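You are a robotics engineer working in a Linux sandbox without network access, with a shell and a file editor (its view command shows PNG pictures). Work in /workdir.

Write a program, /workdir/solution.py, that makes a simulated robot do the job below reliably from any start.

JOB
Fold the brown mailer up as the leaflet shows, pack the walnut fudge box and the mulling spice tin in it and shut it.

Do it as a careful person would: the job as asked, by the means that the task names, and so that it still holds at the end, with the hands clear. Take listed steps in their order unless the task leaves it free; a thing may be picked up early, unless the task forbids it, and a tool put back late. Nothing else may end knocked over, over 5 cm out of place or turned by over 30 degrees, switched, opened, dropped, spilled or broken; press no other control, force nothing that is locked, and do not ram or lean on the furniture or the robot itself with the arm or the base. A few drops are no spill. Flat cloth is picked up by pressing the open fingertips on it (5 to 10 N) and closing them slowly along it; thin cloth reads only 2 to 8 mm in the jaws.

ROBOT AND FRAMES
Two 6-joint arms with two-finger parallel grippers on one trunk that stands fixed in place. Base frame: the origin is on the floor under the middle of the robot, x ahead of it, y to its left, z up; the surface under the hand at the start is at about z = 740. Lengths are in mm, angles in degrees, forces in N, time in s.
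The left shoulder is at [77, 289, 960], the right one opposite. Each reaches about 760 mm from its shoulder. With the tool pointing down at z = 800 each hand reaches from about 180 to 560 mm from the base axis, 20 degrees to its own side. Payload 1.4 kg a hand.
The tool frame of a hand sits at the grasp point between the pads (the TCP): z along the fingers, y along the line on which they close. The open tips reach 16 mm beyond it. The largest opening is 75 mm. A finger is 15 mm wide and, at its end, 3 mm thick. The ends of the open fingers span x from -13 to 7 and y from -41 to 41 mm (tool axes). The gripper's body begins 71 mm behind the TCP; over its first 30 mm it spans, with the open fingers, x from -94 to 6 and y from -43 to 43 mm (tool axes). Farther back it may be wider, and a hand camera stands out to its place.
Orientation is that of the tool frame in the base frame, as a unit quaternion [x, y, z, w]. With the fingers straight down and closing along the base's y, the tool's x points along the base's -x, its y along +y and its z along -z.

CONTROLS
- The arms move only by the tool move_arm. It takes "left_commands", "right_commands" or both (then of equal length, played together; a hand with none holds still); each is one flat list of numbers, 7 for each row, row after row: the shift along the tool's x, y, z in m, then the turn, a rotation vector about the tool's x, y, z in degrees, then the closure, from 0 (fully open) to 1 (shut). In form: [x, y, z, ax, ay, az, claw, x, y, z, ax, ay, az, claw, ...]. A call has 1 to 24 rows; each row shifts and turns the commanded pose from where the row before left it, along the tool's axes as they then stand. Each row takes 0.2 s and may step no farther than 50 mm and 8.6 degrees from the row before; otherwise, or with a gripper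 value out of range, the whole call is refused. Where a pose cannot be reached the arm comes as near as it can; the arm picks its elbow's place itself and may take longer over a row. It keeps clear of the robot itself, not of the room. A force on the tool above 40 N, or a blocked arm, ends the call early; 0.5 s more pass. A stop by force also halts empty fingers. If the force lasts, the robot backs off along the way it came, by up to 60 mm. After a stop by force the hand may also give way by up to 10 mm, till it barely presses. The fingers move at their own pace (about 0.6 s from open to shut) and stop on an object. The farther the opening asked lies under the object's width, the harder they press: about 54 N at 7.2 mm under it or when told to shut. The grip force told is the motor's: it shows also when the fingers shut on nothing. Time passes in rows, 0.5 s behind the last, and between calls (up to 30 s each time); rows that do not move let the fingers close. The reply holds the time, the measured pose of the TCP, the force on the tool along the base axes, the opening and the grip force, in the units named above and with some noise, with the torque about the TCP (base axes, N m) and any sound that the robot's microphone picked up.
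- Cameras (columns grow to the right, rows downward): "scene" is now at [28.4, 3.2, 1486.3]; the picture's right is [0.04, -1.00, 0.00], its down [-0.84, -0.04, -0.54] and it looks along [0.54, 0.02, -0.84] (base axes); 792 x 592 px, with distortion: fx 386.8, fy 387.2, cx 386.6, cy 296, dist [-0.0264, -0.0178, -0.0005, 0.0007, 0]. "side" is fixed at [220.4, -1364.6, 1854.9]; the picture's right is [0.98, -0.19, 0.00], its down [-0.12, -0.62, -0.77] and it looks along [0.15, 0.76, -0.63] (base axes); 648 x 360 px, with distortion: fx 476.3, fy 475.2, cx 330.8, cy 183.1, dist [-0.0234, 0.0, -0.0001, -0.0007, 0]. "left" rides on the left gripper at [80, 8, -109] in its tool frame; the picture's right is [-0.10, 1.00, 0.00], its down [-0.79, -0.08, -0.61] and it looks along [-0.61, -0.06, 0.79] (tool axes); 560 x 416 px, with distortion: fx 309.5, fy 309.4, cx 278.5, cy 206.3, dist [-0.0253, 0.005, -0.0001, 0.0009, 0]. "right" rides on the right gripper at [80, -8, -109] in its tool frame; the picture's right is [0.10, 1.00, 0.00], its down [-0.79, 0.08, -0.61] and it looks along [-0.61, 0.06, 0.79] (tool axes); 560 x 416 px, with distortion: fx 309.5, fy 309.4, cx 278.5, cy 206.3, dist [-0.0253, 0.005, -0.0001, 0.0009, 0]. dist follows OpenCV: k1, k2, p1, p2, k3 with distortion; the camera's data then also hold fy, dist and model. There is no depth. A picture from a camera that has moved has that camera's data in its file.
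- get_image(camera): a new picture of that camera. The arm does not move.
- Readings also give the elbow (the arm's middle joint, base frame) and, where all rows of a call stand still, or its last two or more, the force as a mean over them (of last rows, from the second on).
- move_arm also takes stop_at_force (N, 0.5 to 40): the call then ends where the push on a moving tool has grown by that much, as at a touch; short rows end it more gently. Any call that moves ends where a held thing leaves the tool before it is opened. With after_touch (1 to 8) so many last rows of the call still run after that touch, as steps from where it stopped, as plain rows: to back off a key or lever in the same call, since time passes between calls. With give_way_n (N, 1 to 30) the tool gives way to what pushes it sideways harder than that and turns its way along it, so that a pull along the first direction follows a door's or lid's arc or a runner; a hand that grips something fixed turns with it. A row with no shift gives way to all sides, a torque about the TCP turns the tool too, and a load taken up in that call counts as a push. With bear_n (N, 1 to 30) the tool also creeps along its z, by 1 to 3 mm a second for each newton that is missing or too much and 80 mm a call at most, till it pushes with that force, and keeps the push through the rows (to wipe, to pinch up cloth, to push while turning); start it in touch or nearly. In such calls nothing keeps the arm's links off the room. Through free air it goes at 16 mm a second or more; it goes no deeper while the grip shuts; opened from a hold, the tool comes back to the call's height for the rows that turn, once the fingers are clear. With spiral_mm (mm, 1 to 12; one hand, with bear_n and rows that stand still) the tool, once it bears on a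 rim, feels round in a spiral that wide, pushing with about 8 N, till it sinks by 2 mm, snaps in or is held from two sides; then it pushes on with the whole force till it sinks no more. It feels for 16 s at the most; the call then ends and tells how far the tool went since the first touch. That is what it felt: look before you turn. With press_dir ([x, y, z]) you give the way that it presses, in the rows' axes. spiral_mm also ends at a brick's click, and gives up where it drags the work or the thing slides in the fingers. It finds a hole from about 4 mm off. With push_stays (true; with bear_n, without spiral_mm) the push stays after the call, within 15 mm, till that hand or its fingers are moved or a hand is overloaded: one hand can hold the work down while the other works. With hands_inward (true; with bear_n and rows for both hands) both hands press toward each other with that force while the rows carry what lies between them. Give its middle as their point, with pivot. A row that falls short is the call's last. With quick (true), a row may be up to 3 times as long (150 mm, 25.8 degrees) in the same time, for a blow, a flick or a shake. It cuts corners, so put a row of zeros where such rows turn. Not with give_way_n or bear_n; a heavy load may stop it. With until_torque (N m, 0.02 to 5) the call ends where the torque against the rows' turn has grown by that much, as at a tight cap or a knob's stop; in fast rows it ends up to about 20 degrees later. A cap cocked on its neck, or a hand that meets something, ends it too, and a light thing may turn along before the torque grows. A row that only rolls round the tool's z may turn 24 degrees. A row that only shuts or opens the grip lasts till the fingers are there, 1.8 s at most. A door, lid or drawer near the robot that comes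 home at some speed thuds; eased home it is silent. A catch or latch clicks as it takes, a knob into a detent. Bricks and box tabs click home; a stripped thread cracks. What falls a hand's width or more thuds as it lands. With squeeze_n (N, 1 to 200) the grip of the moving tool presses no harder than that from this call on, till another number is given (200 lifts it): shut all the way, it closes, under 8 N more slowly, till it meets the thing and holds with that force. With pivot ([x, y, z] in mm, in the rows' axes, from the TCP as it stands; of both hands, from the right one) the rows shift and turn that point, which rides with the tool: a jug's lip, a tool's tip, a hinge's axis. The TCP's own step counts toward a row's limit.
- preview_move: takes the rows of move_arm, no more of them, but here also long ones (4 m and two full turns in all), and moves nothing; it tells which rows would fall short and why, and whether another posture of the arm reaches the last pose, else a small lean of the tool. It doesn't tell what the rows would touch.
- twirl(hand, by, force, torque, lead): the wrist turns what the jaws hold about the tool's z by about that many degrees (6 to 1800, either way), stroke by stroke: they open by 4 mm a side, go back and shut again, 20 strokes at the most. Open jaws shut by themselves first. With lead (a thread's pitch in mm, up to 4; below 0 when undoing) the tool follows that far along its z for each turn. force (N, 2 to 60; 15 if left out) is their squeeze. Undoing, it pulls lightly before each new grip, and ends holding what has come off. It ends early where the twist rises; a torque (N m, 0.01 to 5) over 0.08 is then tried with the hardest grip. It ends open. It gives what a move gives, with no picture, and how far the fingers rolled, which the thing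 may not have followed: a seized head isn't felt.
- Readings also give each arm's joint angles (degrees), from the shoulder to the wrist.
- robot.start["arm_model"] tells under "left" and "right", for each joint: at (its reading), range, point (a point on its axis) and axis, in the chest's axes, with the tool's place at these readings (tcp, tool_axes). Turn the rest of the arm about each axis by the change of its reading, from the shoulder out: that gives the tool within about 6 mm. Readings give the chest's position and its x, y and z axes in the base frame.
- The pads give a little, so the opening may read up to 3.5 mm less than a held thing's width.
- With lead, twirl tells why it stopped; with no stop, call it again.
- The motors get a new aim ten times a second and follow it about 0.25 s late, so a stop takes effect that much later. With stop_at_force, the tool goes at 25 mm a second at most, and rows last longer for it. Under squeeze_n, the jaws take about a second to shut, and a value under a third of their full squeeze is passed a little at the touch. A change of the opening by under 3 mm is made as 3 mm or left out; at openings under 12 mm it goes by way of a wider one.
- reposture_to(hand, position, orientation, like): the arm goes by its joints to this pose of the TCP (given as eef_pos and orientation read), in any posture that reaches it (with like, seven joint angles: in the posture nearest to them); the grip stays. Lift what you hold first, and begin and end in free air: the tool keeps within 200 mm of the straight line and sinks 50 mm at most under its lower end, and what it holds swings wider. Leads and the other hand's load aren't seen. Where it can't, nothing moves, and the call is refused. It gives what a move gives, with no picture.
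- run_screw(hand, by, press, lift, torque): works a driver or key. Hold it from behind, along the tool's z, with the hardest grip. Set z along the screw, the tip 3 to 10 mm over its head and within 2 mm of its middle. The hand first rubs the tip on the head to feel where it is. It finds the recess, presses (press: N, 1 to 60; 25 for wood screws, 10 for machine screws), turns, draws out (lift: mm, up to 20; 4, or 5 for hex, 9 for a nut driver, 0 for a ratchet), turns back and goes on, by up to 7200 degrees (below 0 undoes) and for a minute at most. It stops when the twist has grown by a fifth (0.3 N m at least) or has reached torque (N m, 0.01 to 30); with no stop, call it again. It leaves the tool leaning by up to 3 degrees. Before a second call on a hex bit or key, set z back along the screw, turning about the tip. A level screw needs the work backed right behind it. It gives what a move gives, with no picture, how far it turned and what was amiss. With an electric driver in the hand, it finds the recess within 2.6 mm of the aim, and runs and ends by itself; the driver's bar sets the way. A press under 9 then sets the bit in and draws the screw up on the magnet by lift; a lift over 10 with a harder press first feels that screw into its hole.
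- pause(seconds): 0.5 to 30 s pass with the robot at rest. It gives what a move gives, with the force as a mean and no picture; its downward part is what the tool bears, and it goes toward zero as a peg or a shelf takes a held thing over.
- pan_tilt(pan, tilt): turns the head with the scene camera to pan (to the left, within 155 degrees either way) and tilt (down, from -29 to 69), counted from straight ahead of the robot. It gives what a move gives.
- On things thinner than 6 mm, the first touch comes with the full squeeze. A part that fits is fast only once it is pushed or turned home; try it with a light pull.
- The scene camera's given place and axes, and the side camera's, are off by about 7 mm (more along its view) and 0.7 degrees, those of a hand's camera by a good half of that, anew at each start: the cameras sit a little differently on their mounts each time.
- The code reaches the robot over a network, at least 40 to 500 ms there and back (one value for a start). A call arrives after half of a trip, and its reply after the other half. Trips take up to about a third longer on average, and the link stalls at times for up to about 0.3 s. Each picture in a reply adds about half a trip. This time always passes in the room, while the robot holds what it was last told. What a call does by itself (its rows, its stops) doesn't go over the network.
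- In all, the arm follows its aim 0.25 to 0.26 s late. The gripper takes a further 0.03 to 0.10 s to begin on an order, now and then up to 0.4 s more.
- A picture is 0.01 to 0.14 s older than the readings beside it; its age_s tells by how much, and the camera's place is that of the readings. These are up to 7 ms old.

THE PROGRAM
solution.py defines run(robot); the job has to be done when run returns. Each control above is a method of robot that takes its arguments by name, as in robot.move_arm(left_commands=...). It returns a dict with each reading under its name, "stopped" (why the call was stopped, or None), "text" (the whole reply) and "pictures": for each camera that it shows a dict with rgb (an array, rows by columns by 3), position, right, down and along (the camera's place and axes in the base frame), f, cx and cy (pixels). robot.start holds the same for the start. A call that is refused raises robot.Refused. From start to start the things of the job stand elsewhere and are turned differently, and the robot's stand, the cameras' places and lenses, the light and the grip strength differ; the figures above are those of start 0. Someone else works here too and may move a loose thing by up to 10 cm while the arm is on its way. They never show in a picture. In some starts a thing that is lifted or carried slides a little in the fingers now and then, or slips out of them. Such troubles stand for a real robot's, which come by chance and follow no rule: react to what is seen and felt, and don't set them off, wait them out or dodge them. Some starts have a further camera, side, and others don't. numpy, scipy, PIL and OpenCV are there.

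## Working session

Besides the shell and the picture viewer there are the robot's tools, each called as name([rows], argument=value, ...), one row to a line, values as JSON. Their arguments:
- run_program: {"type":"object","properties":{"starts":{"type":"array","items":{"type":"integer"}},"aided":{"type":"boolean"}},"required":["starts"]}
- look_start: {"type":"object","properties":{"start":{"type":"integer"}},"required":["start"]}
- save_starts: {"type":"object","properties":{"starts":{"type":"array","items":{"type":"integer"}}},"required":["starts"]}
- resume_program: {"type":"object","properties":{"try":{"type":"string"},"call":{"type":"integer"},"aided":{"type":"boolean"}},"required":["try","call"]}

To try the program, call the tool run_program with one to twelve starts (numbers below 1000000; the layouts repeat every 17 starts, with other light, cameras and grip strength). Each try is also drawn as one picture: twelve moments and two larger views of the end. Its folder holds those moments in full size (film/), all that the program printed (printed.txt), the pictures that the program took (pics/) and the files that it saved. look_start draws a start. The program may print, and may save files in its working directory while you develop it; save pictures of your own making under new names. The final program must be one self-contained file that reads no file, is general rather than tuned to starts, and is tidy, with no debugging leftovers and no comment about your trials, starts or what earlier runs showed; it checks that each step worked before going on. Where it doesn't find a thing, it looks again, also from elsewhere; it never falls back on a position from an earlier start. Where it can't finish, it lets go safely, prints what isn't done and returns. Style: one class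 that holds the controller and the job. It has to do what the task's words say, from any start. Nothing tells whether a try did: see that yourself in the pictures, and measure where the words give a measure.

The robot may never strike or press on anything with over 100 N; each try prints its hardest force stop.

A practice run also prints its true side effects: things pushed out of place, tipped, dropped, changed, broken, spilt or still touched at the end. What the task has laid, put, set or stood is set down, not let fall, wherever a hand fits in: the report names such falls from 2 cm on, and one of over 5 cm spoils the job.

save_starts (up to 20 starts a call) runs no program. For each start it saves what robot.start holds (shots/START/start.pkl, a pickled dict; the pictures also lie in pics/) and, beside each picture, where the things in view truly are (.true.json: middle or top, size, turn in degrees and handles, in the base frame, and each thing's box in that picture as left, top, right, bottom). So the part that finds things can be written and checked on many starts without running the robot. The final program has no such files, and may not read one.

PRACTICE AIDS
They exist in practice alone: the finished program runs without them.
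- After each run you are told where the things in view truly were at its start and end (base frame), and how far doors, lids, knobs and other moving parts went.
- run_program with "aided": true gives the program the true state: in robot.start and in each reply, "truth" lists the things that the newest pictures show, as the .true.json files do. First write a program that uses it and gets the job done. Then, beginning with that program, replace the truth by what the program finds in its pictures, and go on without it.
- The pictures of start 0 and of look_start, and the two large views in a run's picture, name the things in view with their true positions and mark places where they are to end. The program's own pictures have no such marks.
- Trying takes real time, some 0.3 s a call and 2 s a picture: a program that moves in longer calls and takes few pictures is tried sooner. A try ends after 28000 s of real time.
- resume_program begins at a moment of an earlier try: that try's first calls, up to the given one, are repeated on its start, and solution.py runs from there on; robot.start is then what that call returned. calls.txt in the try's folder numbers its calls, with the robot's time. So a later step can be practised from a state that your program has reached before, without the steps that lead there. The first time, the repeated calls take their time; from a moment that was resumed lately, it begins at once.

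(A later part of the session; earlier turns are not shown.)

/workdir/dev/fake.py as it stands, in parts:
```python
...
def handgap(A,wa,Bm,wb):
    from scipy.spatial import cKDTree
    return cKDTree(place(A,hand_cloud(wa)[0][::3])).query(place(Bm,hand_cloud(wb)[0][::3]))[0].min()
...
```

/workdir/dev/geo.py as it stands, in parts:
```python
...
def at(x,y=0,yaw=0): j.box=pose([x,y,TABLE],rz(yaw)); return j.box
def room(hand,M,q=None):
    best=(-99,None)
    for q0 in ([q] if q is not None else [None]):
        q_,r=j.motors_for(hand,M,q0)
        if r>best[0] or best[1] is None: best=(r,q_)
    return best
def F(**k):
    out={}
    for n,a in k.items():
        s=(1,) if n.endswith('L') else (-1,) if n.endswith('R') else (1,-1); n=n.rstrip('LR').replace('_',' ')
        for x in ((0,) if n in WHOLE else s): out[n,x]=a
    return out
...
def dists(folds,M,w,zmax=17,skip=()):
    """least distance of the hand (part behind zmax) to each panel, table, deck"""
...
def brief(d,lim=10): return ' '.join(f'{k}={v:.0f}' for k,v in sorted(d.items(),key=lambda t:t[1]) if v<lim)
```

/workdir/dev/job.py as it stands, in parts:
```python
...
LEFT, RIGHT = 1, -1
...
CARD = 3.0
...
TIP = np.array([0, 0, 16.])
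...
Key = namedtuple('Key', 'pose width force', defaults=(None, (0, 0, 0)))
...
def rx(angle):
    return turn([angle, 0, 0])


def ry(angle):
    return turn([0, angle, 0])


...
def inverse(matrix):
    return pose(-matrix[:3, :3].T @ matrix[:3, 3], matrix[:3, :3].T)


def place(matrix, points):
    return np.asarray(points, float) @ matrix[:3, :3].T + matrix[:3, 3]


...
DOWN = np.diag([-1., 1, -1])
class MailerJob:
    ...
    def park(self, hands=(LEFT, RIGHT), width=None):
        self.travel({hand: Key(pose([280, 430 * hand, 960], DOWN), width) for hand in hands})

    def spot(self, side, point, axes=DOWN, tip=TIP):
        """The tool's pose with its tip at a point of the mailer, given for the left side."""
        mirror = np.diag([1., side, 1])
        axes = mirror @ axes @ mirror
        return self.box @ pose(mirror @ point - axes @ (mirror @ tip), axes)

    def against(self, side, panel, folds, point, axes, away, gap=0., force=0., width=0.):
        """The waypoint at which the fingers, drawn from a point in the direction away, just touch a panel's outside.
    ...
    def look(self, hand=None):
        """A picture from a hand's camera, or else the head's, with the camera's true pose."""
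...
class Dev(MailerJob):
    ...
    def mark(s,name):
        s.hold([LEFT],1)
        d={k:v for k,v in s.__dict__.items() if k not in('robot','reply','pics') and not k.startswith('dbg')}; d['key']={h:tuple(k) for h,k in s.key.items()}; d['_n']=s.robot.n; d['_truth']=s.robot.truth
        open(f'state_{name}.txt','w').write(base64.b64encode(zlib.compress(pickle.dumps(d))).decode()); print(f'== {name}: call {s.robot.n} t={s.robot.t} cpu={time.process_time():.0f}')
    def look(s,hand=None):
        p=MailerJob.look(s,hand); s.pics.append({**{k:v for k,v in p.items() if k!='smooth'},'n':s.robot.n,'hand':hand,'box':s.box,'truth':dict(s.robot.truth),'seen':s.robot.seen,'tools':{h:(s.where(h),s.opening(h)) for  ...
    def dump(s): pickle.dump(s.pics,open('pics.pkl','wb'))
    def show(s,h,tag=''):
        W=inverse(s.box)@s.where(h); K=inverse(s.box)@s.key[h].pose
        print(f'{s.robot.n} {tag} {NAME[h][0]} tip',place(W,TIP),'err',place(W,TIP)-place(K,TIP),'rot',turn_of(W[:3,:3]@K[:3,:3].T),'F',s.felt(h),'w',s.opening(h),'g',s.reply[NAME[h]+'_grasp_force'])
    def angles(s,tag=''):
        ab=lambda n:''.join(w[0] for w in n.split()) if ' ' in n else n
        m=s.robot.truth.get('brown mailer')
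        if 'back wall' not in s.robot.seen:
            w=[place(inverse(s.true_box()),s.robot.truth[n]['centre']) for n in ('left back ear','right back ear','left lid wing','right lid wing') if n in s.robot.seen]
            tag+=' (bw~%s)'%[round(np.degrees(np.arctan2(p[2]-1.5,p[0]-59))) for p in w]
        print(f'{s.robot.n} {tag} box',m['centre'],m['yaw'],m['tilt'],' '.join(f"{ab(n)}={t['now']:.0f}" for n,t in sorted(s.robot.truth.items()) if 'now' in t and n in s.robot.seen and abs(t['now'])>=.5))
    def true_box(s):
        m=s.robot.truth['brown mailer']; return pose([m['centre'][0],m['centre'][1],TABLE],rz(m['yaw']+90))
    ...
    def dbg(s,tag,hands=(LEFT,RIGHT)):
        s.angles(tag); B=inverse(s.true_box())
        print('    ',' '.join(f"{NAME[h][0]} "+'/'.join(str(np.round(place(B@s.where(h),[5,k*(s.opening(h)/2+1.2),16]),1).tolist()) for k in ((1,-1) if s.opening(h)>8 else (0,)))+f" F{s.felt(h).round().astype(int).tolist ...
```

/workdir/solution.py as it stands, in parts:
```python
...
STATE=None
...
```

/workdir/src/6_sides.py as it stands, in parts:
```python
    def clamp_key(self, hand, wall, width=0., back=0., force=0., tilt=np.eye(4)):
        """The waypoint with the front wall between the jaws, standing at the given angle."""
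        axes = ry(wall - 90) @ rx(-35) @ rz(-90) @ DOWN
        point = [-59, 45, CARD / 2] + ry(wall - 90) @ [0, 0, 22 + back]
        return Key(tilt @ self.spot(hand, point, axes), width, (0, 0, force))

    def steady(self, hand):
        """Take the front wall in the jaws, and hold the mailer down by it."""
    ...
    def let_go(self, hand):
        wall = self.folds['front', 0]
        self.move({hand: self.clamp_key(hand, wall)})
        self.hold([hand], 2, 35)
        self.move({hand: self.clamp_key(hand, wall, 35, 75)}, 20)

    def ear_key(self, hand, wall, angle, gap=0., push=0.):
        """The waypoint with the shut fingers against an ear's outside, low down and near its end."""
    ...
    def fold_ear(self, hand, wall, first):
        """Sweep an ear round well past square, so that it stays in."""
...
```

```bash
cd /workdir; cat src/5_fold.py src/6_sides.py; cat dev/harness.py dev/mk.sh dev/e16.py
```

```text
    # ---------------------------------------------------------------- folding

    def pinch(self, hand, end, roll, width, pin=47, ask=None, lift=-.5, force=22.5, lean=30, v=118):
        """The waypoint with one fingertip pressed down inside a wall's crease, and the other beyond that wall.

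        The end is 1 for the back wall and -1 for the front wall; the hand rolls about the pressed tip."""
        tip = np.array([5, -end * (width / 2 + 1.2), 16])
        goal = self.spot(hand, [pin * end, v, CARD + lift], ry(-end * roll) @ rx(-lean) @ rz(-90) @ DOWN, tip)
        lever = goal[:3, :3] @ (tip * [1, hand, 0]) * (1 if roll > -2 else .55)
        return Key(goal, width if ask is None else ask, wrench([0, 0, force], lever))

    def grips(self, hand):
        return self.reply[NAME[hand] + '_grasp_force'] > 3.5

    def lift_wall(self, end):
        """Pinch a wall's edge off the table and roll it up, stroke by stroke, till both hands hold it there."""
        def both(*keys):
            return {hand: [self.pinch(hand, end, *numbers, v=118 if end > 0 else 84, **options)
                           for *numbers, options in keys] for hand in NAME}

        free, top = dict(force=0), 48 if end > 0 else 40
        self.travel(both((-3, OPEN, dict(free, lift=70)), (-3, OPEN, dict(free, lift=8))))
        self.settle(NAME)
        for _ in range(6):
            self.move(both((-3, OPEN, dict(free, lift=0)), (-4, OPEN, {})), 4)
            closing = [(-4 + k / 3, max(ask, 68), dict(ask=ask)) for k, ask in enumerate((71, 67, 63, 59.5))]
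            self.move(both(*closing, (16, 66, 48, dict(ask=53, force=21)), (28, 62, 53, dict(ask=48, force=14))),
                      8, squeeze_n=8)
            self.dbg('up')
            if all(self.grips(hand) and self.opening(hand) > 50 for hand in NAME):
                self.move(both((top, 57, 58, dict(ask=48, force=12, lean=38))), 8, squeeze_n=20)
                self.dbg('top')
                if all(self.grips(hand) and self.opening(hand) > 45 for hand in NAME):
                    return
            self.move(both((16, 62, 52, dict(ask=50, force=10)), (14, OPEN, 50, dict(free, lift=0)),
                           (10, OPEN, 48, dict(free, lift=5)), (-3, OPEN, dict(free, lift=5))), 9, squeeze_n=8)
        raise Stuck('a wall does not come off the table')

    def raise_wall(self, end):
        """Bend the back or front wall well past upright by its ears, so that it stays standing when let go."""
        def key(hand, roll, width, **options):
            return self.pinch(hand, end, roll, width, **{**dict(pin=52, lean=45, force=14), **options})

        self.lift_wall(end)
        for hand in NAME:
            loose = self.key[hand]._replace(width=OPEN, force=(0, 0, 6))
            self.move({hand: [loose, loose, key(hand, 25, 70, force=0, lift=3), key(hand, 5, 66, force=0, lift=2),
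                              key(hand, 2, 62), key(hand, 1, 50), key(hand, 0, 42)]}, 9, squeeze_n=20)
            self.dbg('regrip')
        roll, width = (50, 11) if end > 0 else (45, 8)
        self.move({hand: [key(hand, 8, 28), key(hand, roll, width, lift=-1.5)] for hand in NAME}, 7)
        self.dbg('over')
        self.robot.pause(seconds=9)
        self.move({hand: [key(hand, 44, 30), key(hand, 42, 50), key(hand, 40, 66, force=0, lift=0),
                          key(hand, 40, 66, force=0, lift=6)] for hand in NAME}, 2.5)
        self.dbg('loose')
        self.move({hand: key(hand, 40, 66, force=0, lift=20, v=190) for hand in NAME}, 20)

    def clamp_key(self, hand, wall, width=0., back=0., force=0., tilt=np.eye(4)):
        """The waypoint with the front wall between the jaws, standing at the given angle."""
        axes = ry(wall - 90) @ rx(-35) @ rz(-90) @ DOWN
        point = [-59, 45, CARD / 2] + ry(wall - 90) @ [0, 0, 22 + back]
        return Key(tilt @ self.spot(hand, point, axes), width, (0, 0, force))

    def steady(self, hand):
        """Take the front wall in the jaws, and hold the mailer down by it."""
        wall = self.folds['front', 0]
        self.travel({hand: [self.clamp_key(hand, wall, 45, 110), self.clamp_key(hand, wall, 45, 55)]})
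        self.move({hand: self.clamp_key(hand, wall, 45)}, 15)
        self.settle([hand])
        self.move({hand: [self.clamp_key(hand, wall, 25, .3), self.clamp_key(hand, wall, 10)]}, squeeze_n=30)
        self.hold([hand], 2, 0)
        self.move({hand: self.clamp_key(hand, wall, force=10)})

    def let_go(self, hand):
        wall = self.folds['front', 0]
        self.move({hand: self.clamp_key(hand, wall)})
        self.hold([hand], 2, 35)
        self.move({hand: self.clamp_key(hand, wall, 35, 75)}, 20)

    def ear_key(self, hand, wall, angle, gap=0., push=0.):
        """The waypoint with the shut fingers against an ear's outside, low down and near its end."""
        end, folds = (1 if wall == 'back' else -1), {wall: self.folds[wall, 0], wall + ' ear': angle}
        frame = panel_frames({(wall, 0): folds[wall], (wall + ' ear', LEFT): angle})[wall + ' ear', LEFT]
        low, high = place(frame, [(end * 59, 134, 0), (end * 119, 134, 0)])
        point = low + (high - low) * max(.2, (20 - low[2]) / (high - low)[2])
        swing = np.interp(angle, [0, 140], [15, 35] if end > 0 else [25, 15])
        axes = rz(swing) @ rx(-52) @ rz(30 - swing) @ DOWN
        return self.against(hand, wall + ' ear', folds, point, axes, -frame[:3, 2], gap, push * (1 + angle / 75))

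    def fold_ear(self, hand, wall, first):
        """Sweep an ear round well past square, so that it stays in."""
        start = self.ear_key(hand, wall, self.folds.get((wall + ' ear', hand), 0), 10)
        outside = start._replace(pose=self.box @ pose([0, 45 * hand, 25]) @ inverse(self.box) @ start.pose)
        self.travel({hand: [outside._replace(pose=raised(outside.pose, 60)), outside]})
        self.move({hand: [start] + [self.ear_key(hand, wall, angle, push=1) for angle in range(10, 151, 10)]}, 11)
        self.dbg('ear', [hand])
        self.robot.pause(seconds=2)
        loose = [self.ear_key(hand, wall, angle, (150 - angle) / 10) for angle in range(135, 59, -15)]
        self.move({hand: loose + [self.box @ pose([0, 50 * hand, 45]) @ inverse(self.box) @ loose[-1].pose]}, 18)
        self.folds[wall + ' ear', hand] = 78
        self.dbg('loose', [hand])


# ======================================================================== DEV
import pickle, base64, time, zlib
np.set_printoptions(precision=1, suppress=True, linewidth=170)
class Spy:
    def __init__(s, robot, n=0):
        s.t=0; s.r=robot; s.start=robot.start; s.n=n; s.truth={}; s.seen=[]; s.Refused=robot.Refused; s.note(robot.start)
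    def note(s,r):
        for t in r.get('truth') or []: s.truth[t['name'].replace('brown mailer ','')]=t
        s.seen=[t['name'].replace('brown mailer ','') for t in r.get('truth') or []]; s.t=r.get('time_s',getattr(s,'t',0))
    def __getattr__(s,name):
        def call(**kw):
            r=getattr(s.r,name)(**kw); s.n+=1; s.note(r)
            odd=[l for l in r['text'].split('\n') if l and not any(l.startswith(x) for x in ('time_s','left_','right_','chest','head','left joints','right joints'))]
            if odd and name!='get_image': print('  [%d]'%s.n,' | '.join(odd)[:300])
            return r
        return call
class Dev(MailerJob):
    def __init__(s, robot, state=None):
        s.pics=[]
        if state is None: MailerJob.__init__(s, Spy(robot))
        else:
            d=pickle.loads(zlib.decompress(base64.b64decode(state))); s.robot=Spy(robot,d.pop('_n')); s.robot.truth={**d.pop('_truth'),**s.robot.truth}; s.things={}; s.__dict__.update(d); s.key={h:Key(*k) for h,k in s.key.items()}; s.reply=robot.start
    def mark(s,name):
        s.hold([LEFT],1)
        d={k:v for k,v in s.__dict__.items() if k not in('robot','reply','pics') and not k.startswith('dbg')}; d['key']={h:tuple(k) for h,k in s.key.items()}; d['_n']=s.robot.n; d['_truth']=s.robot.truth
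        open(f'state_{name}.txt','w').write(base64.b64encode(zlib.compress(pickle.dumps(d))).decode()); print(f'== {name}: call {s.robot.n} t={s.robot.t} cpu={time.process_time():.0f}')
    def look(s,hand=None):
        p=MailerJob.look(s,hand); s.pics.append({**{k:v for k,v in p.items() if k!='smooth'},'n':s.robot.n,'hand':hand,'box':s.box,'truth':dict(s.robot.truth),'seen':s.robot.seen,'tools':{h:(s.where(h),s.opening(h)) for h in NAME},'q':{h:s.motors(h) for h in NAME}}); return p
    def dump(s): pickle.dump(s.pics,open('pics.pkl','wb'))
    def show(s,h,tag=''):
        W=inverse(s.box)@s.where(h); K=inverse(s.box)@s.key[h].pose
        print(f'{s.robot.n} {tag} {NAME[h][0]} tip',place(W,TIP),'err',place(W,TIP)-place(K,TIP),'rot',turn_of(W[:3,:3]@K[:3,:3].T),'F',s.felt(h),'w',s.opening(h),'g',s.reply[NAME[h]+'_grasp_force'])
    def angles(s,tag=''):
        ab=lambda n:''.join(w[0] for w in n.split()) if ' ' in n else n
        m=s.robot.truth.get('brown mailer')
        if 'back wall' not in s.robot.seen:
            w=[place(inverse(s.true_box()),s.robot.truth[n]['centre']) for n in ('left back ear','right back ear','left lid wing','right lid wing') if n in s.robot.seen]
            tag+=' (bw~%s)'%[round(np.degrees(np.arctan2(p[2]-1.5,p[0]-59))) for p in w]
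        print(f'{s.robot.n} {tag} box',m['centre'],m['yaw'],m['tilt'],' '.join(f"{ab(n)}={t['now']:.0f}" for n,t in sorted(s.robot.truth.items()) if 'now' in t and n in s.robot.seen and abs(t['now'])>=.5))
    def true_box(s):
        m=s.robot.truth['brown mailer']; return pose([m['centre'][0],m['centre'][1],TABLE],rz(m['yaw']+90))
    def true_things(s):
        for h,t in THINGS.items():
            m=s.robot.truth[t.name]; s.things[h]=pose([*m['centre'][:2],TABLE],rz(m['yaw']))
    def items(s,tag=''): print(tag,[(s.robot.truth[t.name]['centre'],s.robot.truth[t.name]['yaw'],s.robot.truth[t.name]['tilt']) for t in THINGS.values()])
    def dbg(s,tag,hands=(LEFT,RIGHT)):
        s.angles(tag); B=inverse(s.true_box())
        print('    ',' '.join(f"{NAME[h][0]} "+'/'.join(str(np.round(place(B@s.where(h),[5,k*(s.opening(h)/2+1.2),16]),1).tolist()) for k in ((1,-1) if s.opening(h)>8 else (0,)))+f" F{s.felt(h).round().astype(int).tolist()} w{s.opening(h):.0f} g{s.reply[NAME[h]+'_grasp_force']:.0f}" for h in hands).replace(', ',','))
#!/bin/bash
# usage: mk.sh experiment.py [state file]
cd /workdir; cat src/[0-8]*.py dev/harness.py > solution.py
if [ -n "$2" ]; then echo "STATE='$(cat $2)'" >> solution.py; else echo "STATE=None" >> solution.py; fi
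cat $1 >> solution.py; cat src/[0-8]*.py dev/harness.py > dev/job.py; python3 -c "import ast;ast.parse(open('solution.py').read())"
def run(robot):
    j=Dev(robot,STATE)
    for end in (1,-1):
        j.raise_wall(end); j.park(); j.look(); j.angles('parked'); j.box=j.true_box(); j.mark('w%d'%end)
    j.dump()
```

```bash
cd /workdir; cat dev/geo.py dev/t5.py dev/fake.py dev/e9.py
```

```text
from fake import *
j=MailerJob(Fake(9))
def at(x,y=0,yaw=0): j.box=pose([x,y,TABLE],rz(yaw)); return j.box
def room(hand,M,q=None):
    best=(-99,None)
    for q0 in ([q] if q is not None else [None]):
        q_,r=j.motors_for(hand,M,q0)
        if r>best[0] or best[1] is None: best=(r,q_)
    return best
def F(**k):
    out={}
    for n,a in k.items():
        s=(1,) if n.endswith('L') else (-1,) if n.endswith('R') else (1,-1); n=n.rstrip('LR').replace('_',' ')
        for x in ((0,) if n in WHOLE else s): out[n,x]=a
    return out
from scipy.optimize import minimize
_s={}
def cloud(w):
    w=round(w)
    if w not in _s:
        P,L=hand_cloud(w); _,i=np.unique(np.round(P/np.where(P[:,2:]>-25,2.,5.)),axis=0,return_index=True); _s[w]=P[i]
    return _s[w]
def dists(folds,M,w,zmax=17,skip=()):
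    """least distance of the hand (part behind zmax) to each panel, table, deck"""
    P=cloud(w); P=P[P[:,2]<zmax]; W=place(M,P); out={'table':W[:,2].min()-TABLE,'deck':(np.maximum(W[:,0]-152,W[:,2]-895)-10).min()}
    for k,Fr in panel_frames(folds).items():
        if k[0] in skip: continue
        Q=place(inverse(j.box@Fr),W); h=np.abs(Q[:,2]-1.5)-1.5; c=panel_corners(*k); m=(h<20)&(Q[:,:2]>c.min(0)-20).all(1)&(Q[:,:2]<c.max(0)+20).all(1)
        if m.any():
            d=polydist(Q[m,:2],c); h=h[m]; out[k[0]+' LR'[k[1]].strip()]=np.where((d<0)&(h<0),np.maximum(d,h)-np.minimum(-d,8),np.hypot(np.maximum(d,0),np.maximum(h,0))).min()
    return out
def brief(d,lim=10): return ' '.join(f'{k}={v:.0f}' for k,v in sorted(d.items(),key=lambda t:t[1]) if v<lim)
from geo import *
at(390,0); j.folds=F(back=68,front=75,wing=-8)
H=j.clamp_key(-1,75).pose; print('holder',room(-1,H)[1],brief(dists({**j.folds,**F(front_ear=78,back_ear=78)},H,3,0),15), room(-1,j.clamp_key(-1,75,45,110).pose)[1],room(-1,j.clamp_key(-1,90).pose)[1])
for w in ('back','front'):
    for b in (0,30,60,90,120,150):
        K=j.ear_key(1,w,b); f={**j.folds,(w+' ear',1):b}
        print(w,b,place(inverse(j.box)@K.pose,TIP),int(room(1,K.pose)[1]),brief(dists(f,K.pose,0,17),12),int(handgap(K.pose,0,H,3)))
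    j.folds[w+' ear',1]=78
import sys; sys.path.insert(0,'/workdir/dev')
from job import *
from scipy.spatial import ConvexHull
def boxpts(x,y,z): return np.array([[a,b,c] for a in x for b in y for c in z],float)
def hand_parts(w):
    parts=[]
    for s in(1,-1):
        sec=[(16,-3,6,2.5),(0,-15,6,5),(-20,-35,6,10),(-35,-50,6,18),(-52,-94,6,28),(-66,-94,6,28)]
        for a,b in zip(sec,sec[1:]):
            parts.append(('f%+d'%s,np.vstack([boxpts([x0,x1],[s*w/2,s*min(w/2+t,max(52,w/2+18))],[z]) for z,x0,x1,t in(a,b)])))
    parts.append(('rail',boxpts([-94,6],[-52,52],[-66,-100])))
    t=np.linspace(0,6.28,10); parts.append(('motor',np.array([[-44+31*np.cos(a),31*np.sin(a),z] for a in t for z in(-100,-190)])))
    parts.append(('wrist',boxpts([-80,-8],[-40,40],[-190,-275])))
    parts.append(('cam',boxpts([69,91],[-19,19],[-98,-122]))); parts.append(('stalk',np.vstack([boxpts([70,80],[-6,6],[-112,-120]),boxpts([-15,-5],[-6,6],[-135,-145])])))
    return parts
_c={}
def hand_cloud(w):
    w=round(w)
    if w not in _c:
        P=[];L=[]
        for n,p in hand_parts(w):
            for tri in ConvexHull(p).simplices:
                a,b,c=p[tri]; k=int(max(np.linalg.norm(b-a),np.linalg.norm(c-a),np.linalg.norm(c-b))/(2.5 if n[0]=='f' else 6))+1
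                g=np.array([(i/k,j/k) for i in range(k+1) for j in range(k+1-i)]); q=a+g[:,:1]*(b-a)+g[:,1:]*(c-a); P.append(q); L+=[n]*len(q)
        P=np.vstack(P); _,i=np.unique(np.round(P/1.5),axis=0,return_index=True); _c[w]=(P[i],np.array(L)[i])
    return _c[w]
def polydist(P,c):
    d=np.full(len(P),1e9); ins=np.ones(len(P),bool); sg=np.sign(np.sum(c[:,0]*np.roll(c[:,1],-1)-c[:,1]*np.roll(c[:,0],-1)))
    for a,b in zip(c,np.roll(c,-1,0)):
        e=b-a; t=np.clip((P-a)@e/(e@e),0,1); d=np.minimum(d,np.linalg.norm(P-a-t[:,None]*e,axis=1)); ins&=sg*(e[0]*(P[:,1]-a[1])-e[1]*(P[:,0]-a[0]))>=0
    return np.where(ins,-d,d)
def clear(B,folds,M,w,lim=8):
    P,L=hand_cloud(w); W=place(M,P); out={}
    def rec(n,d):
        i=d.argmin()
        if d[i]<lim: out[n]=(round(float(d[i]),1),f'{L[i]}@{P[i,2]:.0f}' if L[i][0]=='f' else str(L[i]))
    rec('table',W[:,2]-TABLE); rec('deck',np.maximum(W[:,0]-152,W[:,2]-895)-10)
    for k,Fr in panel_frames(folds).items():
        Q=place(inverse(B@Fr),W); d=polydist(Q[:,:2],panel_corners(*k)); h=np.abs(Q[:,2]-1.5)-1.5
        rec(k[0]+' LR'[k[1]].strip(),np.where((d<0)&(h<0),np.maximum(d,h),np.hypot(np.maximum(d,0),np.maximum(h,0))))
    return out
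def handgap(A,wa,Bm,wb):
    from scipy.spatial import cKDTree
    return cKDTree(place(A,hand_cloud(wa)[0][::3])).query(place(Bm,hand_cloud(wb)[0][::3]))[0].min()
def draw(B,folds,tools,az=200,el=25,size=(420,330),sc=.8,ctr=(20,0,70)):
    a,e=np.radians([az,el]); d=np.array([np.cos(a)*np.cos(e),np.sin(a)*np.cos(e),np.sin(e)]); r=unit(np.cross([0,0,1],d)); u=np.cross(d,r)
    im=np.full((size[1],size[0],3),235,np.uint8); zb=np.full(im.shape[:2],-1e9); faces=[]
    for k,Fr in panel_frames(folds).items():
        c=panel_corners(*k); faces.append((place(Fr,np.c_[c,np.full(len(c),1.5)]),np.array([215,170,110]),1))
    for (M,w),col in zip(tools,([90,110,200],[90,180,110])):
        for n,p in hand_parts(w):
            for t in ConvexHull(p).simplices: faces.append((place(inverse(B)@M,p[t]),np.array(col),0))
    gy,gx=np.mgrid[:size[1],:size[0]]
    for f,col,ed in faces:
        q=np.c_[(f-ctr)@r*sc+size[0]/2,-(f-ctr)@u*sc+size[1]/2]; n=np.cross(f[1]-f[0],f[-1]-f[0]); n/=np.linalg.norm(n)+1e-9
        m=np.zeros(im.shape[:2],np.uint8); cv2.fillPoly(m,[np.round(q).astype(np.int32)],1)
        if ed: cv2.polylines(m,[np.round(q).astype(np.int32)],True,2)
        c=np.linalg.lstsq(np.c_[q,np.ones(len(q))],f@d,rcond=None)[0]; ok=m>0; z=np.full(m.shape,-1e9); z[ok]=np.clip(c[0]*gx[ok]+c[1]*gy[ok]+c[2],(f@d).min(),(f@d).max()); ok&=z>zb
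        zb[ok]=z[ok]; im[ok]=col*(.55+.45*abs(n@unit([.3,.5,.8]))); im[ok&(m==2)]=40
    return im
def sheet(ims,cols,name='/workdir/tmp/a.png'):
    h=max(i.shape[0] for i in ims); w=max(i.shape[1] for i in ims); rows=(len(ims)+cols-1)//cols; o=np.zeros((rows*h,cols*w,3),np.uint8)
    for k,i in enumerate(ims): o[k//cols*h:k//cols*h+i.shape[0],k%cols*w:k%cols*w+i.shape[1]]=i
    cv2.imwrite(name,o[...,::-1])
class Refused(Exception): pass
class Fake:
    Refused=Refused
    def __init__(s,n=9,state=None):
        s.start=pickle.load(open(f'/workdir/shots/{n}/start.pkl','rb')); s.k=MailerJob(s); s.r=dict(s.start); s.t=0
        import json; s.start['truth']=s.truth=json.load(open(f'/workdir/shots/{n}/pics/000_scene.true.json'))['things']
        m=s.truth[0]; s.B=pose([*m['centre'][:2],TABLE],rz(m['yaw']+90)); s.cmd=dict(s.k.command); s.q=dict(s.k.joints); s.w={h:75 for h in NAME}; s.trace=[]
        if state:
            d=pickle.loads(zlib.decompress(base64.b64decode(state))); s.cmd=dict(d['command']); s.q=dict(d['joints']); s.k.error=d['error']; s.B=d['box']; s.w={h:d['key'][h][1] for h in NAME}
            s.truth=list(d['_truth'].values()); s.start={**s.start,**s.reply(),'pictures':s.start['pictures']}
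    def reply(s):
        r=dict(time_s=round(s.t,1),stopped=None,text='',truth=s.truth,pictures={})
        for h,n in NAME.items():
            q=np.zeros(7); q[JOINTS]=s.q[h]
            r.update({n+'_eef_pos':s.cmd[h][:3,3],n+'_orientation':Rotation.from_matrix(s.cmd[h][:3,:3]).as_quat(),n+'_joint angles':q,n+'_width':s.w[h],n+'_ft_force':[0,0,0.],n+"_grasp_force":5,n+'_moment':[0,0,0]})
        return r
    def move_arm(s,left_commands=None,right_commands=None,**kw):
        C={h:np.reshape(c,(-1,7)) for h,c in((1,left_commands),(-1,right_commands)) if c is not None}; n={len(c) for c in C.values()}; assert len(n)==1; n=n.pop(); assert n<=24
        for i in range(n):
            for h,c in C.items():
                x=c[i]
                if np.linalg.norm(x[:3])>.05 or np.linalg.norm(x[3:6])>8.6: raise Refused(f'row too long {x}')
                s.cmd[h]=s.cmd[h]@twist(np.r_[x[:3]*1000,x[3:6]]); s.q[h],e=s.k.solve(h,s.cmd[h],s.q[h]); s.w[h]=max(75*(1-x[6]),55*(47<75*(1-x[6])<49)); assert e<1
            s.t+=.2
        s.t+=.7; return s.reply()
    def pause(s,seconds): return s.reply()
    def get_image(s,camera):
        p=dict(s.start['pictures'][camera]); h={'left':1,'right':-1}.get(camera)
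        if h:
            C=s.k.true_pose(h,s.q[h])@s.k.mount[h]; p.update(position=C[:3,3],right=C[:3,0],down=C[:3,1],along=C[:3,2])
        C=s.k.given_pose(p); im=np.zeros_like(p['rgb']); im[:]=(150,155,135); o=s.k.blank_outline(); o=np.vstack([a+(b-a)*np.linspace(0,1,8)[:,None] for a,b in zip(o,np.roll(o,-1,0))])
        cv2.fillPoly(im,[(s.k.project(p,place(s.B,np.c_[o,o[:,0]*0+3]),C).clip(-3e3,3e3)*16).astype(np.int32)],(205,165,110),cv2.LINE_AA,4)
        if h:
            for n,pt in hand_parts(s.w[h])[:10]: cv2.fillConvexPoly(im,cv2.convexHull((s.k.project(p,pt,s.k.mount[h])*16).astype(np.int32)),(50,50,50),cv2.LINE_AA,4)
        p['rgb']=im; return dict(pictures={camera:p},text='',stopped=None,truth=s.truth)
if __name__=='__main__':
    import runpy,os; os.chdir('/workdir/tmp'); g=runpy.run_path('/workdir/solution.py'); g['run'](Fake(int(sys.argv[1]),g.get('STATE')))
def run(robot):
    j=Dev(robot); j.park(); p=j.look(); j.box=j.true_box()
    cam,w,n=j.sight_blank(p); j.scene_fix=j.box@cam@inverse(p['pose']); print('scene',n,(j.box@cam-p['pose'])[:3,3])
    for h in NAME:
        j.calibrate(h); s,t,to,slip,miss=j.dbg_cal
        print(len(s),len(t),len(to),'slip',np.round(slip,2).tolist(),'miss',miss); print(np.round(j.error[h],2).tolist())
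        print('tips',[j.project(s[0]['picture'],a,j.mount[h]@twist(j.error[h][11:17]))-b for a,b in t],'touch',[round(place(j.base(h,j.error[h])@j.chain(h,q+j.error[h][:6])[0],TIP)[2]-z,2) for q,z in to])
    j.look(); j.angles(); j.mark('cal'); j.dump()
```

```bash
cd /workdir; ls runs/036_start9 runs/036_start9/pics runs/036_start9/film; sed -i 's/room(-1,H)\[1\]/room(-1,H)[0]/; s/45,110).pose)\[1\]/45,110).pose)[0]/; s/90).pose)\[1\]/90).pose)[0]/; s/K.pose)\[1\]/K.pose)[0]/' dev/t5.py; dev/mk.sh dev/e16.py; cd dev; python3 t5.py
```

```text
runs/036_start9:
calls.txt
film
film.png
pics
pics.pkl
printed.txt
solution.py
state_w-1.txt
state_w1.txt

runs/036_start9/film:
00_175s.png
01_187s.png
02_198s.png
03_198s.png
04_210s.png
05_223s.png
06_234s.png
07_247s.png
08_269s.png
09_269s.png
10_279s.png
11_280s.png

runs/036_start9/pics:
142_scene.json
142_scene.png
159_scene.json
159_scene.png
holder 34.15922761250826 front=-8 front earR=14 38.63042651609845 48.54753785516084
back 0 [ 82.9 134.   14. ] 38 back earL=0 table=9 191
back 30 [ 52.9 133.3  17.6] 40 back earL=-1 179
back 60 [ 35.4 120.6  24. ] 43 back earL=0 160
back 90 [ 27.3 100.3  27.2] 44 back earL=-8 134
back 120 [30.9 77.9 25.8] 42 back earL=-8 107
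back 150 [43.2 62.6 20.8] 44 back earL=-9 wingL=8 91
front 0 [-76.4 134.   17.1] 21 front earL=0 172
front 30 [-47.6 131.   19.3] 29 front earL=-8 169
front 60 [-31.1 117.3  21.4] 35 front earL=-8 158
front 90 [-24.4 100.   23.2] 38 front earL=0 142
front 120 [-26.6  80.7  22.6] 39 front earL=-8 123
front 150 [-37.8  64.7  21.2] 38 front earL=0 front=11 105
```

View /workdir/start0/pics/000_scene.png

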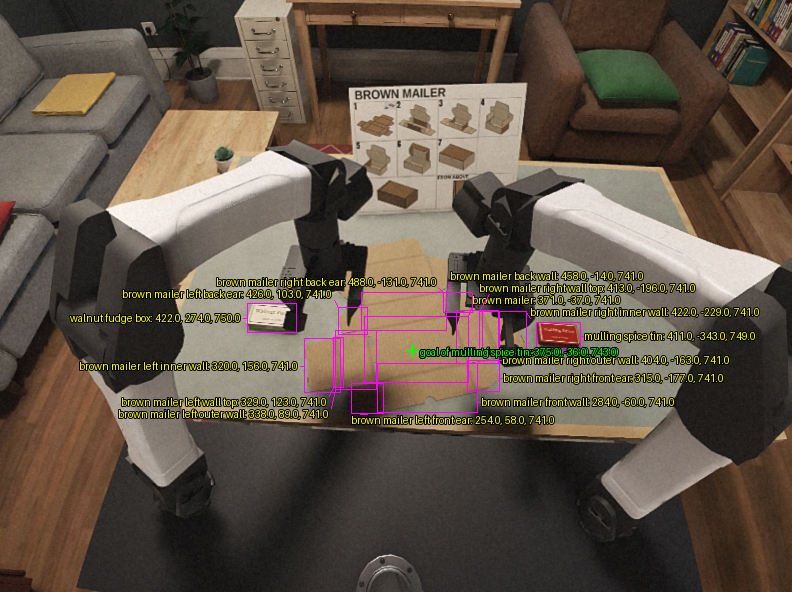

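```bash
cd /workdir; sed -i 's/def fold_ear(self, hand, wall, first)/def fold_ear(self, hand, wall)/' src/6_sides.py
cat > dev/e17.py <<'E'
def run(robot):
    j=Dev(robot,STATE); j.folds={('front',0):75,('back',0):66}
    for h in (LEFT,RIGHT):
        j.steady(-h); j.dbg('steady',[-h]); j.show(-h)
        for wall in ('back','front'):
            j.fold_ear(h,wall)
        j.park([h]); j.look(); j.mark('e%d'%h)
        j.let_go(-h); j.park([-h]); j.angles('free'); j.box=j.true_box()
    j.look(); j.mark('ears'); j.dump()
E
dev/mk.sh dev/e17.py runs/036_start9/state_w-1.txt; python3 dev/fake.py 9 | tail -5
```

```text
162 loose box [399.0, -29.0, 742.0] -96.0 0 bw=66 fw=75 lbe=10 lfe=2 liw=0 llw=-6 lwt=1 lid=1 riw=1 rlw=-11 rwt=1
     r [-39.9,-172.9,65.9] F[0,0,0] w0 g5
== e-1: call 165 t=81.0 cpu=2
169 free box [399.0, -29.0, 742.0] -96.0 0 bw=66 fw=75 lbe=10 lfe=2 liw=0 llw=-6 lwt=1 lid=1 riw=1 rlw=-11 rwt=1
== ears: call 171 t=89.9 cpu=2
```

resume_program(try="036_start9", call=127, aided=true)

```text
start 9: the program crashed; ended at 359 s after 32 calls; force stops 0; side effects: gift box front is still touched; picture: runs/037_start9/film.png
truly, at the start (base frame, mm): brown mailer middle [405.0, -68.0, 741.0], turned -94.0 degrees; walnut fudge box middle [436.0, 265.0, 750.0], turned -119.0 degrees; brown mailer inside top [409.0, -68.0, 743.0], turned -94.0 degrees; mulling spice tin middle [462.0, -382.0, 749.0], turned -77.0 degrees; brown mailer right outer wall middle [396.0, -198.0, 741.0], turned to -0.0 degrees (shut 90.0, open 0.0); brown mailer right front ear middle [307.0, -183.0, 741.0], turned to -0.0 degrees (shut 90.0, open 0.0); brown mailer right wall top middle [393.0, -233.0, 741.0], turned to 0.0 degrees (shut 90.0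, open 0.0); brown mailer right inner wall middle [391.0, -267.0, 741.0], turned to 0.0 degrees (shut 90.0, open 0.0); brown mailer front wall middle [315.0, -62.0, 741.0], turned to 0.0 degrees (shut 90.0, open 0.0); brown mailer right back ear middle [485.0, -195.0, 741.0], turned to 0.0 degrees (shut 90.0, open 0.0); brown mailer back wall middle [495.0, -74.0, 741.0], turned to -0.0 degrees (shut 90.0, open 0.0); brown mailer right lid wing middle [577.0, -191.0, 741.0], turned to 0.0 degrees (shut 90.0, open 0.0); brown mailer left front ear middle [324.0, 59.0, 741.0], turned to -0.0 degrees (shut 90.0, open 0.0); brown mailer left outer wall middle [414.0, 61.0, 741.0], turned to -0.0 degrees (shut 90.0, open 0.0); brown mailer lid middle [584.0, -81.0, 741.0], turned to -0.0 degrees (shut 90.0, open 0.0); brown mailer left back ear middle [502.0, 47.0, 741.0], turned to 0.0 degrees (shut 90.0, open 0.0)
truly, at the end (base frame, mm): brown mailer middle [402.0, -29.0, 742.0], turned -96.0 degrees; walnut fudge box middle [363.0, 387.0, 750.0], turned -180.0 degrees; brown mailer inside top [406.0, -29.0, 743.0], turned -96.0 degrees; mulling spice tin middle [361.0, -391.0, 749.0], turned 0.0 degrees; brown mailer left front ear middle [370.0, 70.0, 778.0], turned to 89.5 degrees (shut 90.0, open 0.0); brown mailer front wall middle [335.0, -22.0, 772.0], turned to 74.5 degrees (shut 90.0, open 0.0); brown mailer right front ear middle [323.0, -142.0, 771.0], turned to 0.3 degrees (shut 90.0, open 0.0); brown mailer left outer wall middle [415.0, 101.0, 742.0], turned to 0.1 degrees (shut 90.0, open 0.0); brown mailer right inner wall middle [382.0, -227.0, 743.0], turned to 1.1 degrees (shut 90.0, open 0.0); brown mailer right wall top middle [385.0, -193.0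, 742.0], turned to 1.2 degrees (shut 90.0, open 0.0); brown mailer right outer wall middle [389.0, -158.0, 742.0], turned to 0.1 degrees (shut 90.0, open 0.0); brown mailer left back ear middle [461.0, 62.0, 780.0], turned to 86.7 degrees (shut 90.0, open 0.0); brown mailer left wall top middle [419.0, 135.0, 742.0], turned to 1.1 degrees (shut 90.0, open 0.0); brown mailer back wall middle [475.0, -36.0, 770.0], turned to 62.9 degrees (shut 90.0, open 0.0); brown mailer left inner wall middle [422.0, 169.0, 743.0], turned to 0.5 degrees (shut 90.0, open 0.0); brown mailer right back ear middle [442.0, -128.0, 780.0], turned to 89.1 degrees (shut 90.0, open 0.0)
truly, parts that move: brown mailer right outer wall turns from 90 (shut) to 0 (open) degrees: -0 at the start, -3.4 to 0.8 on the way, 0.1 at the end; brown mailer right front ear turns from 90 (shut) to 0 (open) degrees: -0 at the start, -4.7 to 5.3 on the way, 0.3 at the end; brown mailer right wall top turns from 90 (shut) to 0 (open) degrees: 0 at the start, 0 to 3.3 on the way, 1.2 at the end; brown mailer right inner wall turns from 90 (shut) to 0 (open) degrees: 0 at the start, 0 to 1.2 on the way, 1.1 at the end; brown mailer front wall turns from 90 (shut) to 0 (open) degrees: 0 at the start, 0 to 130.9 on the way, 74.5 at the end; brown mailer right back ear turns from 90 (shut) to 0 (open) degrees: 0 at the start, -1 to 158.7 on the way, 89.1 at the end; brown mailer back wall turns from 90 (shut) to 0 (open) degrees: -0 at the start, -0 to 133.1 on the way, 62.9 at the end; brown mailer right lid wing turns from 90 (shut) to 0 (open) degrees: 0 at the start, -23.6 to 0 on the way, -11 at the end
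  0. ] F [-0.1  0.5  9.7] w 2.3 g 30.6
135 ear box [400.0, -29.0, 741.0] -96.0 0 bw=64 fw=74 lbe=155 lfe=1 liw=0 llw=-6 lwt=1 rwt=1
     l [42.9,61.1,20.8] F[-3,1,2] w0 g0
137 loose box [400.0, -29.0, 741.0] -96.0 0 bw=64 fw=74 lbe=87 lfe=1 liw=0 llw=-6 lwt=1 rwt=1
     l [36.8,176.8,66.1] F[0,0,-2] w0 g0
139 ear box [401.0, -30.0, 742.0] -97.0 0 bw=64 fw=74 lbe=87 lfe=159 liw=0 lwt=1 riw=1 rwt=1
     l [-48.2,64.3,16.8] F[2,1,-2] w0 g0
141 loose box [401.0, -30.0, 741.0] -97.0 0 bw=64 fw=74 lbe=87 lfe=90 liw=0 lwt=1 riw=1 rwt=1
     l [-42.5,174.8,60.3] F[-1,-1,-1] w0 g0
== e1: call 144 t=323.2 cpu=1
148 free (bw~[104, 64, 62, 62]) box [402.0, -29.0, 742.0] -96.0 0 lbe=87 lfe=90 liw=0 llw=-6 lwt=1 riw=1 rlw=-11 rwt=1
154 steady box [402.0, -29.0, 742.0] -96.0 0 bw=64 fw=75 lbe=87 lfe=90 liw=0 llw=-6 lwt=1
     l [-61.5,48.3,20.8] F[-2,1,15] w2 g32
154  l tip [-62.3  44.2  23.6] err [ 2.4 -0.8  0.8] rot [-0.4 -0.7 -0.1] F [-1.9  0.8 15.2] w 2.3 g 31.5
156 ear box [402.0, -29.0, 742.0] -96.0 0 bw=63 fw=74 lbe=87 lfe=90 lwt=1 rbe=158 rlw=-11 rwt=1
     r [45.5,-60.2,20.3] F[-3,0,1] w0 g1
158 loose box [402.0, -29.0, 742.0] -96.0 0 bw=63 fw=74 lbe=87 lfe=90 lwt=1 rbe=89 riw=1 rlw=-11 rwt=1
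     r [39.3,-176.5,65.2] F[0,0,-2] w0 g1
  [159] right hand out of reach, approached as far as the arm can: row 10 (row 10: the arm would meet the robot's body; short by 11.0 mm and 0.0 degrees)
Traceback (most recent call last):
  File "solution.py", line 764, in run
    j.fold_ear(h,wall)
    ~~~~~~~~~~^^^^^^^^
  File "solution.py", line 700, in fold_ear
    self.travel({hand: [outside._replace(pose=raised(outside.pose, 60)), outside]})
    ~~~~~~~~~~~^^^^^^^^^^^^^^^^^^^^^^^^^^^^^^^^^^^^^^^^^^^^^^^^^^^^^^^^^^^^^^^^^^^^
  File "solution.py", line 346, in travel
    self.move(ways, 35, by_joints=True)
    ~~~~~~~~~^^^^^^^^^^^^^^^^^^^^^^^^^^
  File "solution.py", line 341, in move
    self.play({hand: self.rows(hand, keys, step, by_joints) for hand, keys in ways.items()}, **options)
    ~~~~~~~~~^^^^^^^^^^^^^^^^^^^^^^^^^^^^^^^^^^^^^^^^^^^^^^^^^^^^^^^^^^^^^^^^^^^^^^^^^^^^^^^^^^^^^^^^^^
  File "solution.py", line 309, in play
    raise Stuck(f"a move was cut short ({self.reply['stopped'] or 'out of reach'})")
<run_path>.Stuck: a move was cut short (out of reach)
```

View /workdir/runs/037_start9/film.png

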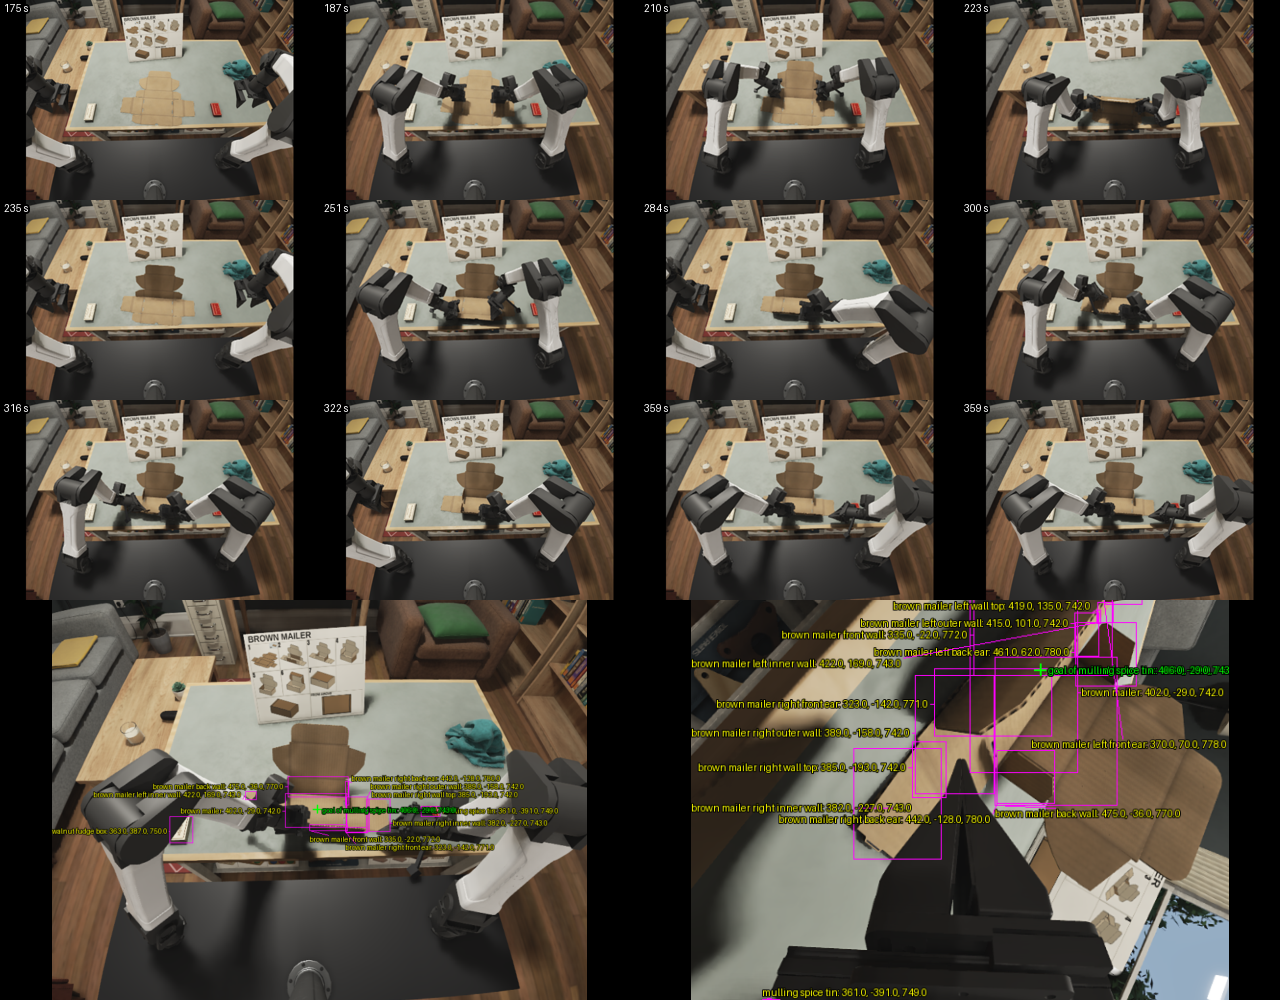

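```bash
cd /workdir; head -12 runs/037_start9/printed.txt; tail -8 runs/037_start9/calls.txt | cut -c1-300
```

```text
133 steady box [400.0, -29.0, 742.0] -96.0 0 bw=66 fw=74 lbe=10 lfe=1 riw=1 rlw=-11 rwt=1
     r [-62.5,-46.7,22.3] F[0,0,10] w2 g31
133  r tip [-62.4 -42.6  25.1] err [2.3 2.4 2.3] rot [ 0.6 -1.1  0. ] F [-0.1  0.5  9.7] w 2.3 g 30.6
135 ear box [400.0, -29.0, 741.0] -96.0 0 bw=64 fw=74 lbe=155 lfe=1 liw=0 llw=-6 lwt=1 rwt=1
     l [42.9,61.1,20.8] F[-3,1,2] w0 g0
137 loose box [400.0, -29.0, 741.0] -96.0 0 bw=64 fw=74 lbe=87 lfe=1 liw=0 llw=-6 lwt=1 rwt=1
     l [36.8,176.8,66.1] F[0,0,-2] w0 g0
139 ear box [401.0, -30.0, 742.0] -97.0 0 bw=64 fw=74 lbe=87 lfe=159 liw=0 lwt=1 riw=1 rwt=1
     l [-48.2,64.3,16.8] F[2,1,-2] w0 g0
141 loose box [401.0, -30.0, 741.0] -97.0 0 bw=64 fw=74 lbe=87 lfe=90 liw=0 lwt=1 riw=1 rwt=1
     l [-42.5,174.8,60.3] F[-1,-1,-1] w0 g0
== e1: call 144 t=323.2 cpu=1
152 339.9 s move_arm
153 341.8 s move_arm
154 342.9 s move_arm
155 346.3 s move_arm
156 351.3 s move_arm
157 353.9 s pause
158 356.7 s move_arm
159 359.3 s move_arm
```

```bash
cd /workdir
python3 - <<'E'
s=open('src/6_sides.py').read()
s=s.replace("[15, 35] if end > 0 else [25, 15])","[15, 35] if end > 0 else [5, 15])")
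s+='''
    def under_key(self, hand, angle, radius, gap=0., push=0.):
        """The waypoint with the shut fingers against the outside of the side panels, standing straight at the angle."""
        point = np.array([-10, 98.2, CARD / 2]) + rx(angle) @ [0, radius, 0]
        return self.against(hand, 'inner', dict(outer=angle), point, ry(-15) @ rx(-48) @ DOWN, rx(angle) @ [0, 0, -1],
                            gap, push)

    def fork_key(self, hand, v, z, lean, width, force=(0, 0, 0)):
        """The waypoint with the inner fingertip at a point, and the other finger outside the side wall."""
        goal = self.spot(hand, [-10, v, z], ry(-15) @ rx(-lean) @ DOWN, [3, -width / 2, 16])
        return Key(goal, width, self.box[:3, :3] @ (np.array(force) * [1, hand, 1]))
'''
open('src/6_sides.py','w').write(s)
E
cat > dev/t6.py <<'E'
from geo import *
at(385,0); j.folds=F(back=68,front=75,wing=-8,front_ear=88,back_ear=88)
H=j.clamp_key(-1,90).pose
for b in (0,30,60):
    K=j.ear_key(1,'front',b,10); print('ear',b,place(inverse(j.box)@K.pose,TIP),int(room(1,K.pose)[0]),brief(dists({**j.folds,('front ear',1):b},K.pose,0,17),40))
for a,r in ((10,108),(20,108),(35,108),(50,104),(65,95),(80,88),(88,85)):
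    K=j.under_key(1,a,r); f={**j.folds,('outer',1):a}
    print(a,place(inverse(j.box)@K.pose,TIP),int(room(1,K.pose)[0]),brief(dists(f,K.pose,0,17),15),int(handgap(K.pose,0,H,3)))
for g,v,z,l,w in ((20,88,97,48,25),(45,68.5,98,48,47),(70,58,84,45,59),(90,55,71,38,57),(120,59,50,25,45),(150,71,33,12,30),(180,89.4,26,0,10.5)):
    K=j.fork_key(1,v,z,l,w); f={**j.folds,('outer',1):90,('top',1):g/2,('inner',1):g/2,('back',0):85,('front',0):90}
    print(g,int(room(1,K.pose)[0]),brief(dists(f,K.pose,w,17),15),int(handgap(K.pose,w,H,3)))
E
dev/mk.sh dev/e16.py; cd dev; python3 t6.py
```

```text
ear 0 [-89.9 134.   13.5] 35 table=-2 innerL=5 front earL=7 outerL=20 topL=20 deck=35
ear 30 [-57.5 136.9  16.7] 36 table=4 front earL=10 innerL=10 outerL=11 topL=16
ear 60 [-36.  126.2  20.1] 37 table=9 front earL=10 innerL=12 outerL=15 topL=23
10 [-10.  209.6  -8.3] 38 table=-11 innerL=0 247
20 [-10.  206.9  18.7] 38 innerL=0 241
35 [-10. 194.  53.] 38 innerL=0 215
50 [-10.  170.6  76.5] 39 innerL=-1 185
65 [-10.  141.7  86. ] 41 innerL=-8 155
80 [-10.  116.9  87.6] 42 innerL=-8 131
88 [-10.  104.4  86.3] 43 innerL=-8 topL=12 120
20 43 innerL=-9 topL=9 wingL=13 outerL=14 101
45 44 innerL=-9 outerL=0 topL=0 wingL=8 back earL=15 83
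70 48 innerL=-9 outerL=0 wingL=3 back earL=3 front earL=4 lid=6 tuck=12 topL=13 81
90 51 innerL=-9 outerL=0 wingL=2 front earL=3 lid=3 back earL=4 tuck=12 80
120 54 innerL=-9 outerL=0 wingL=1 front earL=1 lid=2 back earL=7 topL=13 70
150 59 innerL=-9 outerL=1 lid=2 front earL=2 wingL=3 back earL=7 topL=8 60
180 63 innerL=-8 outerL=-8 topL=1 front earL=1 lid=1 wingL=2 back earL=4 49
```

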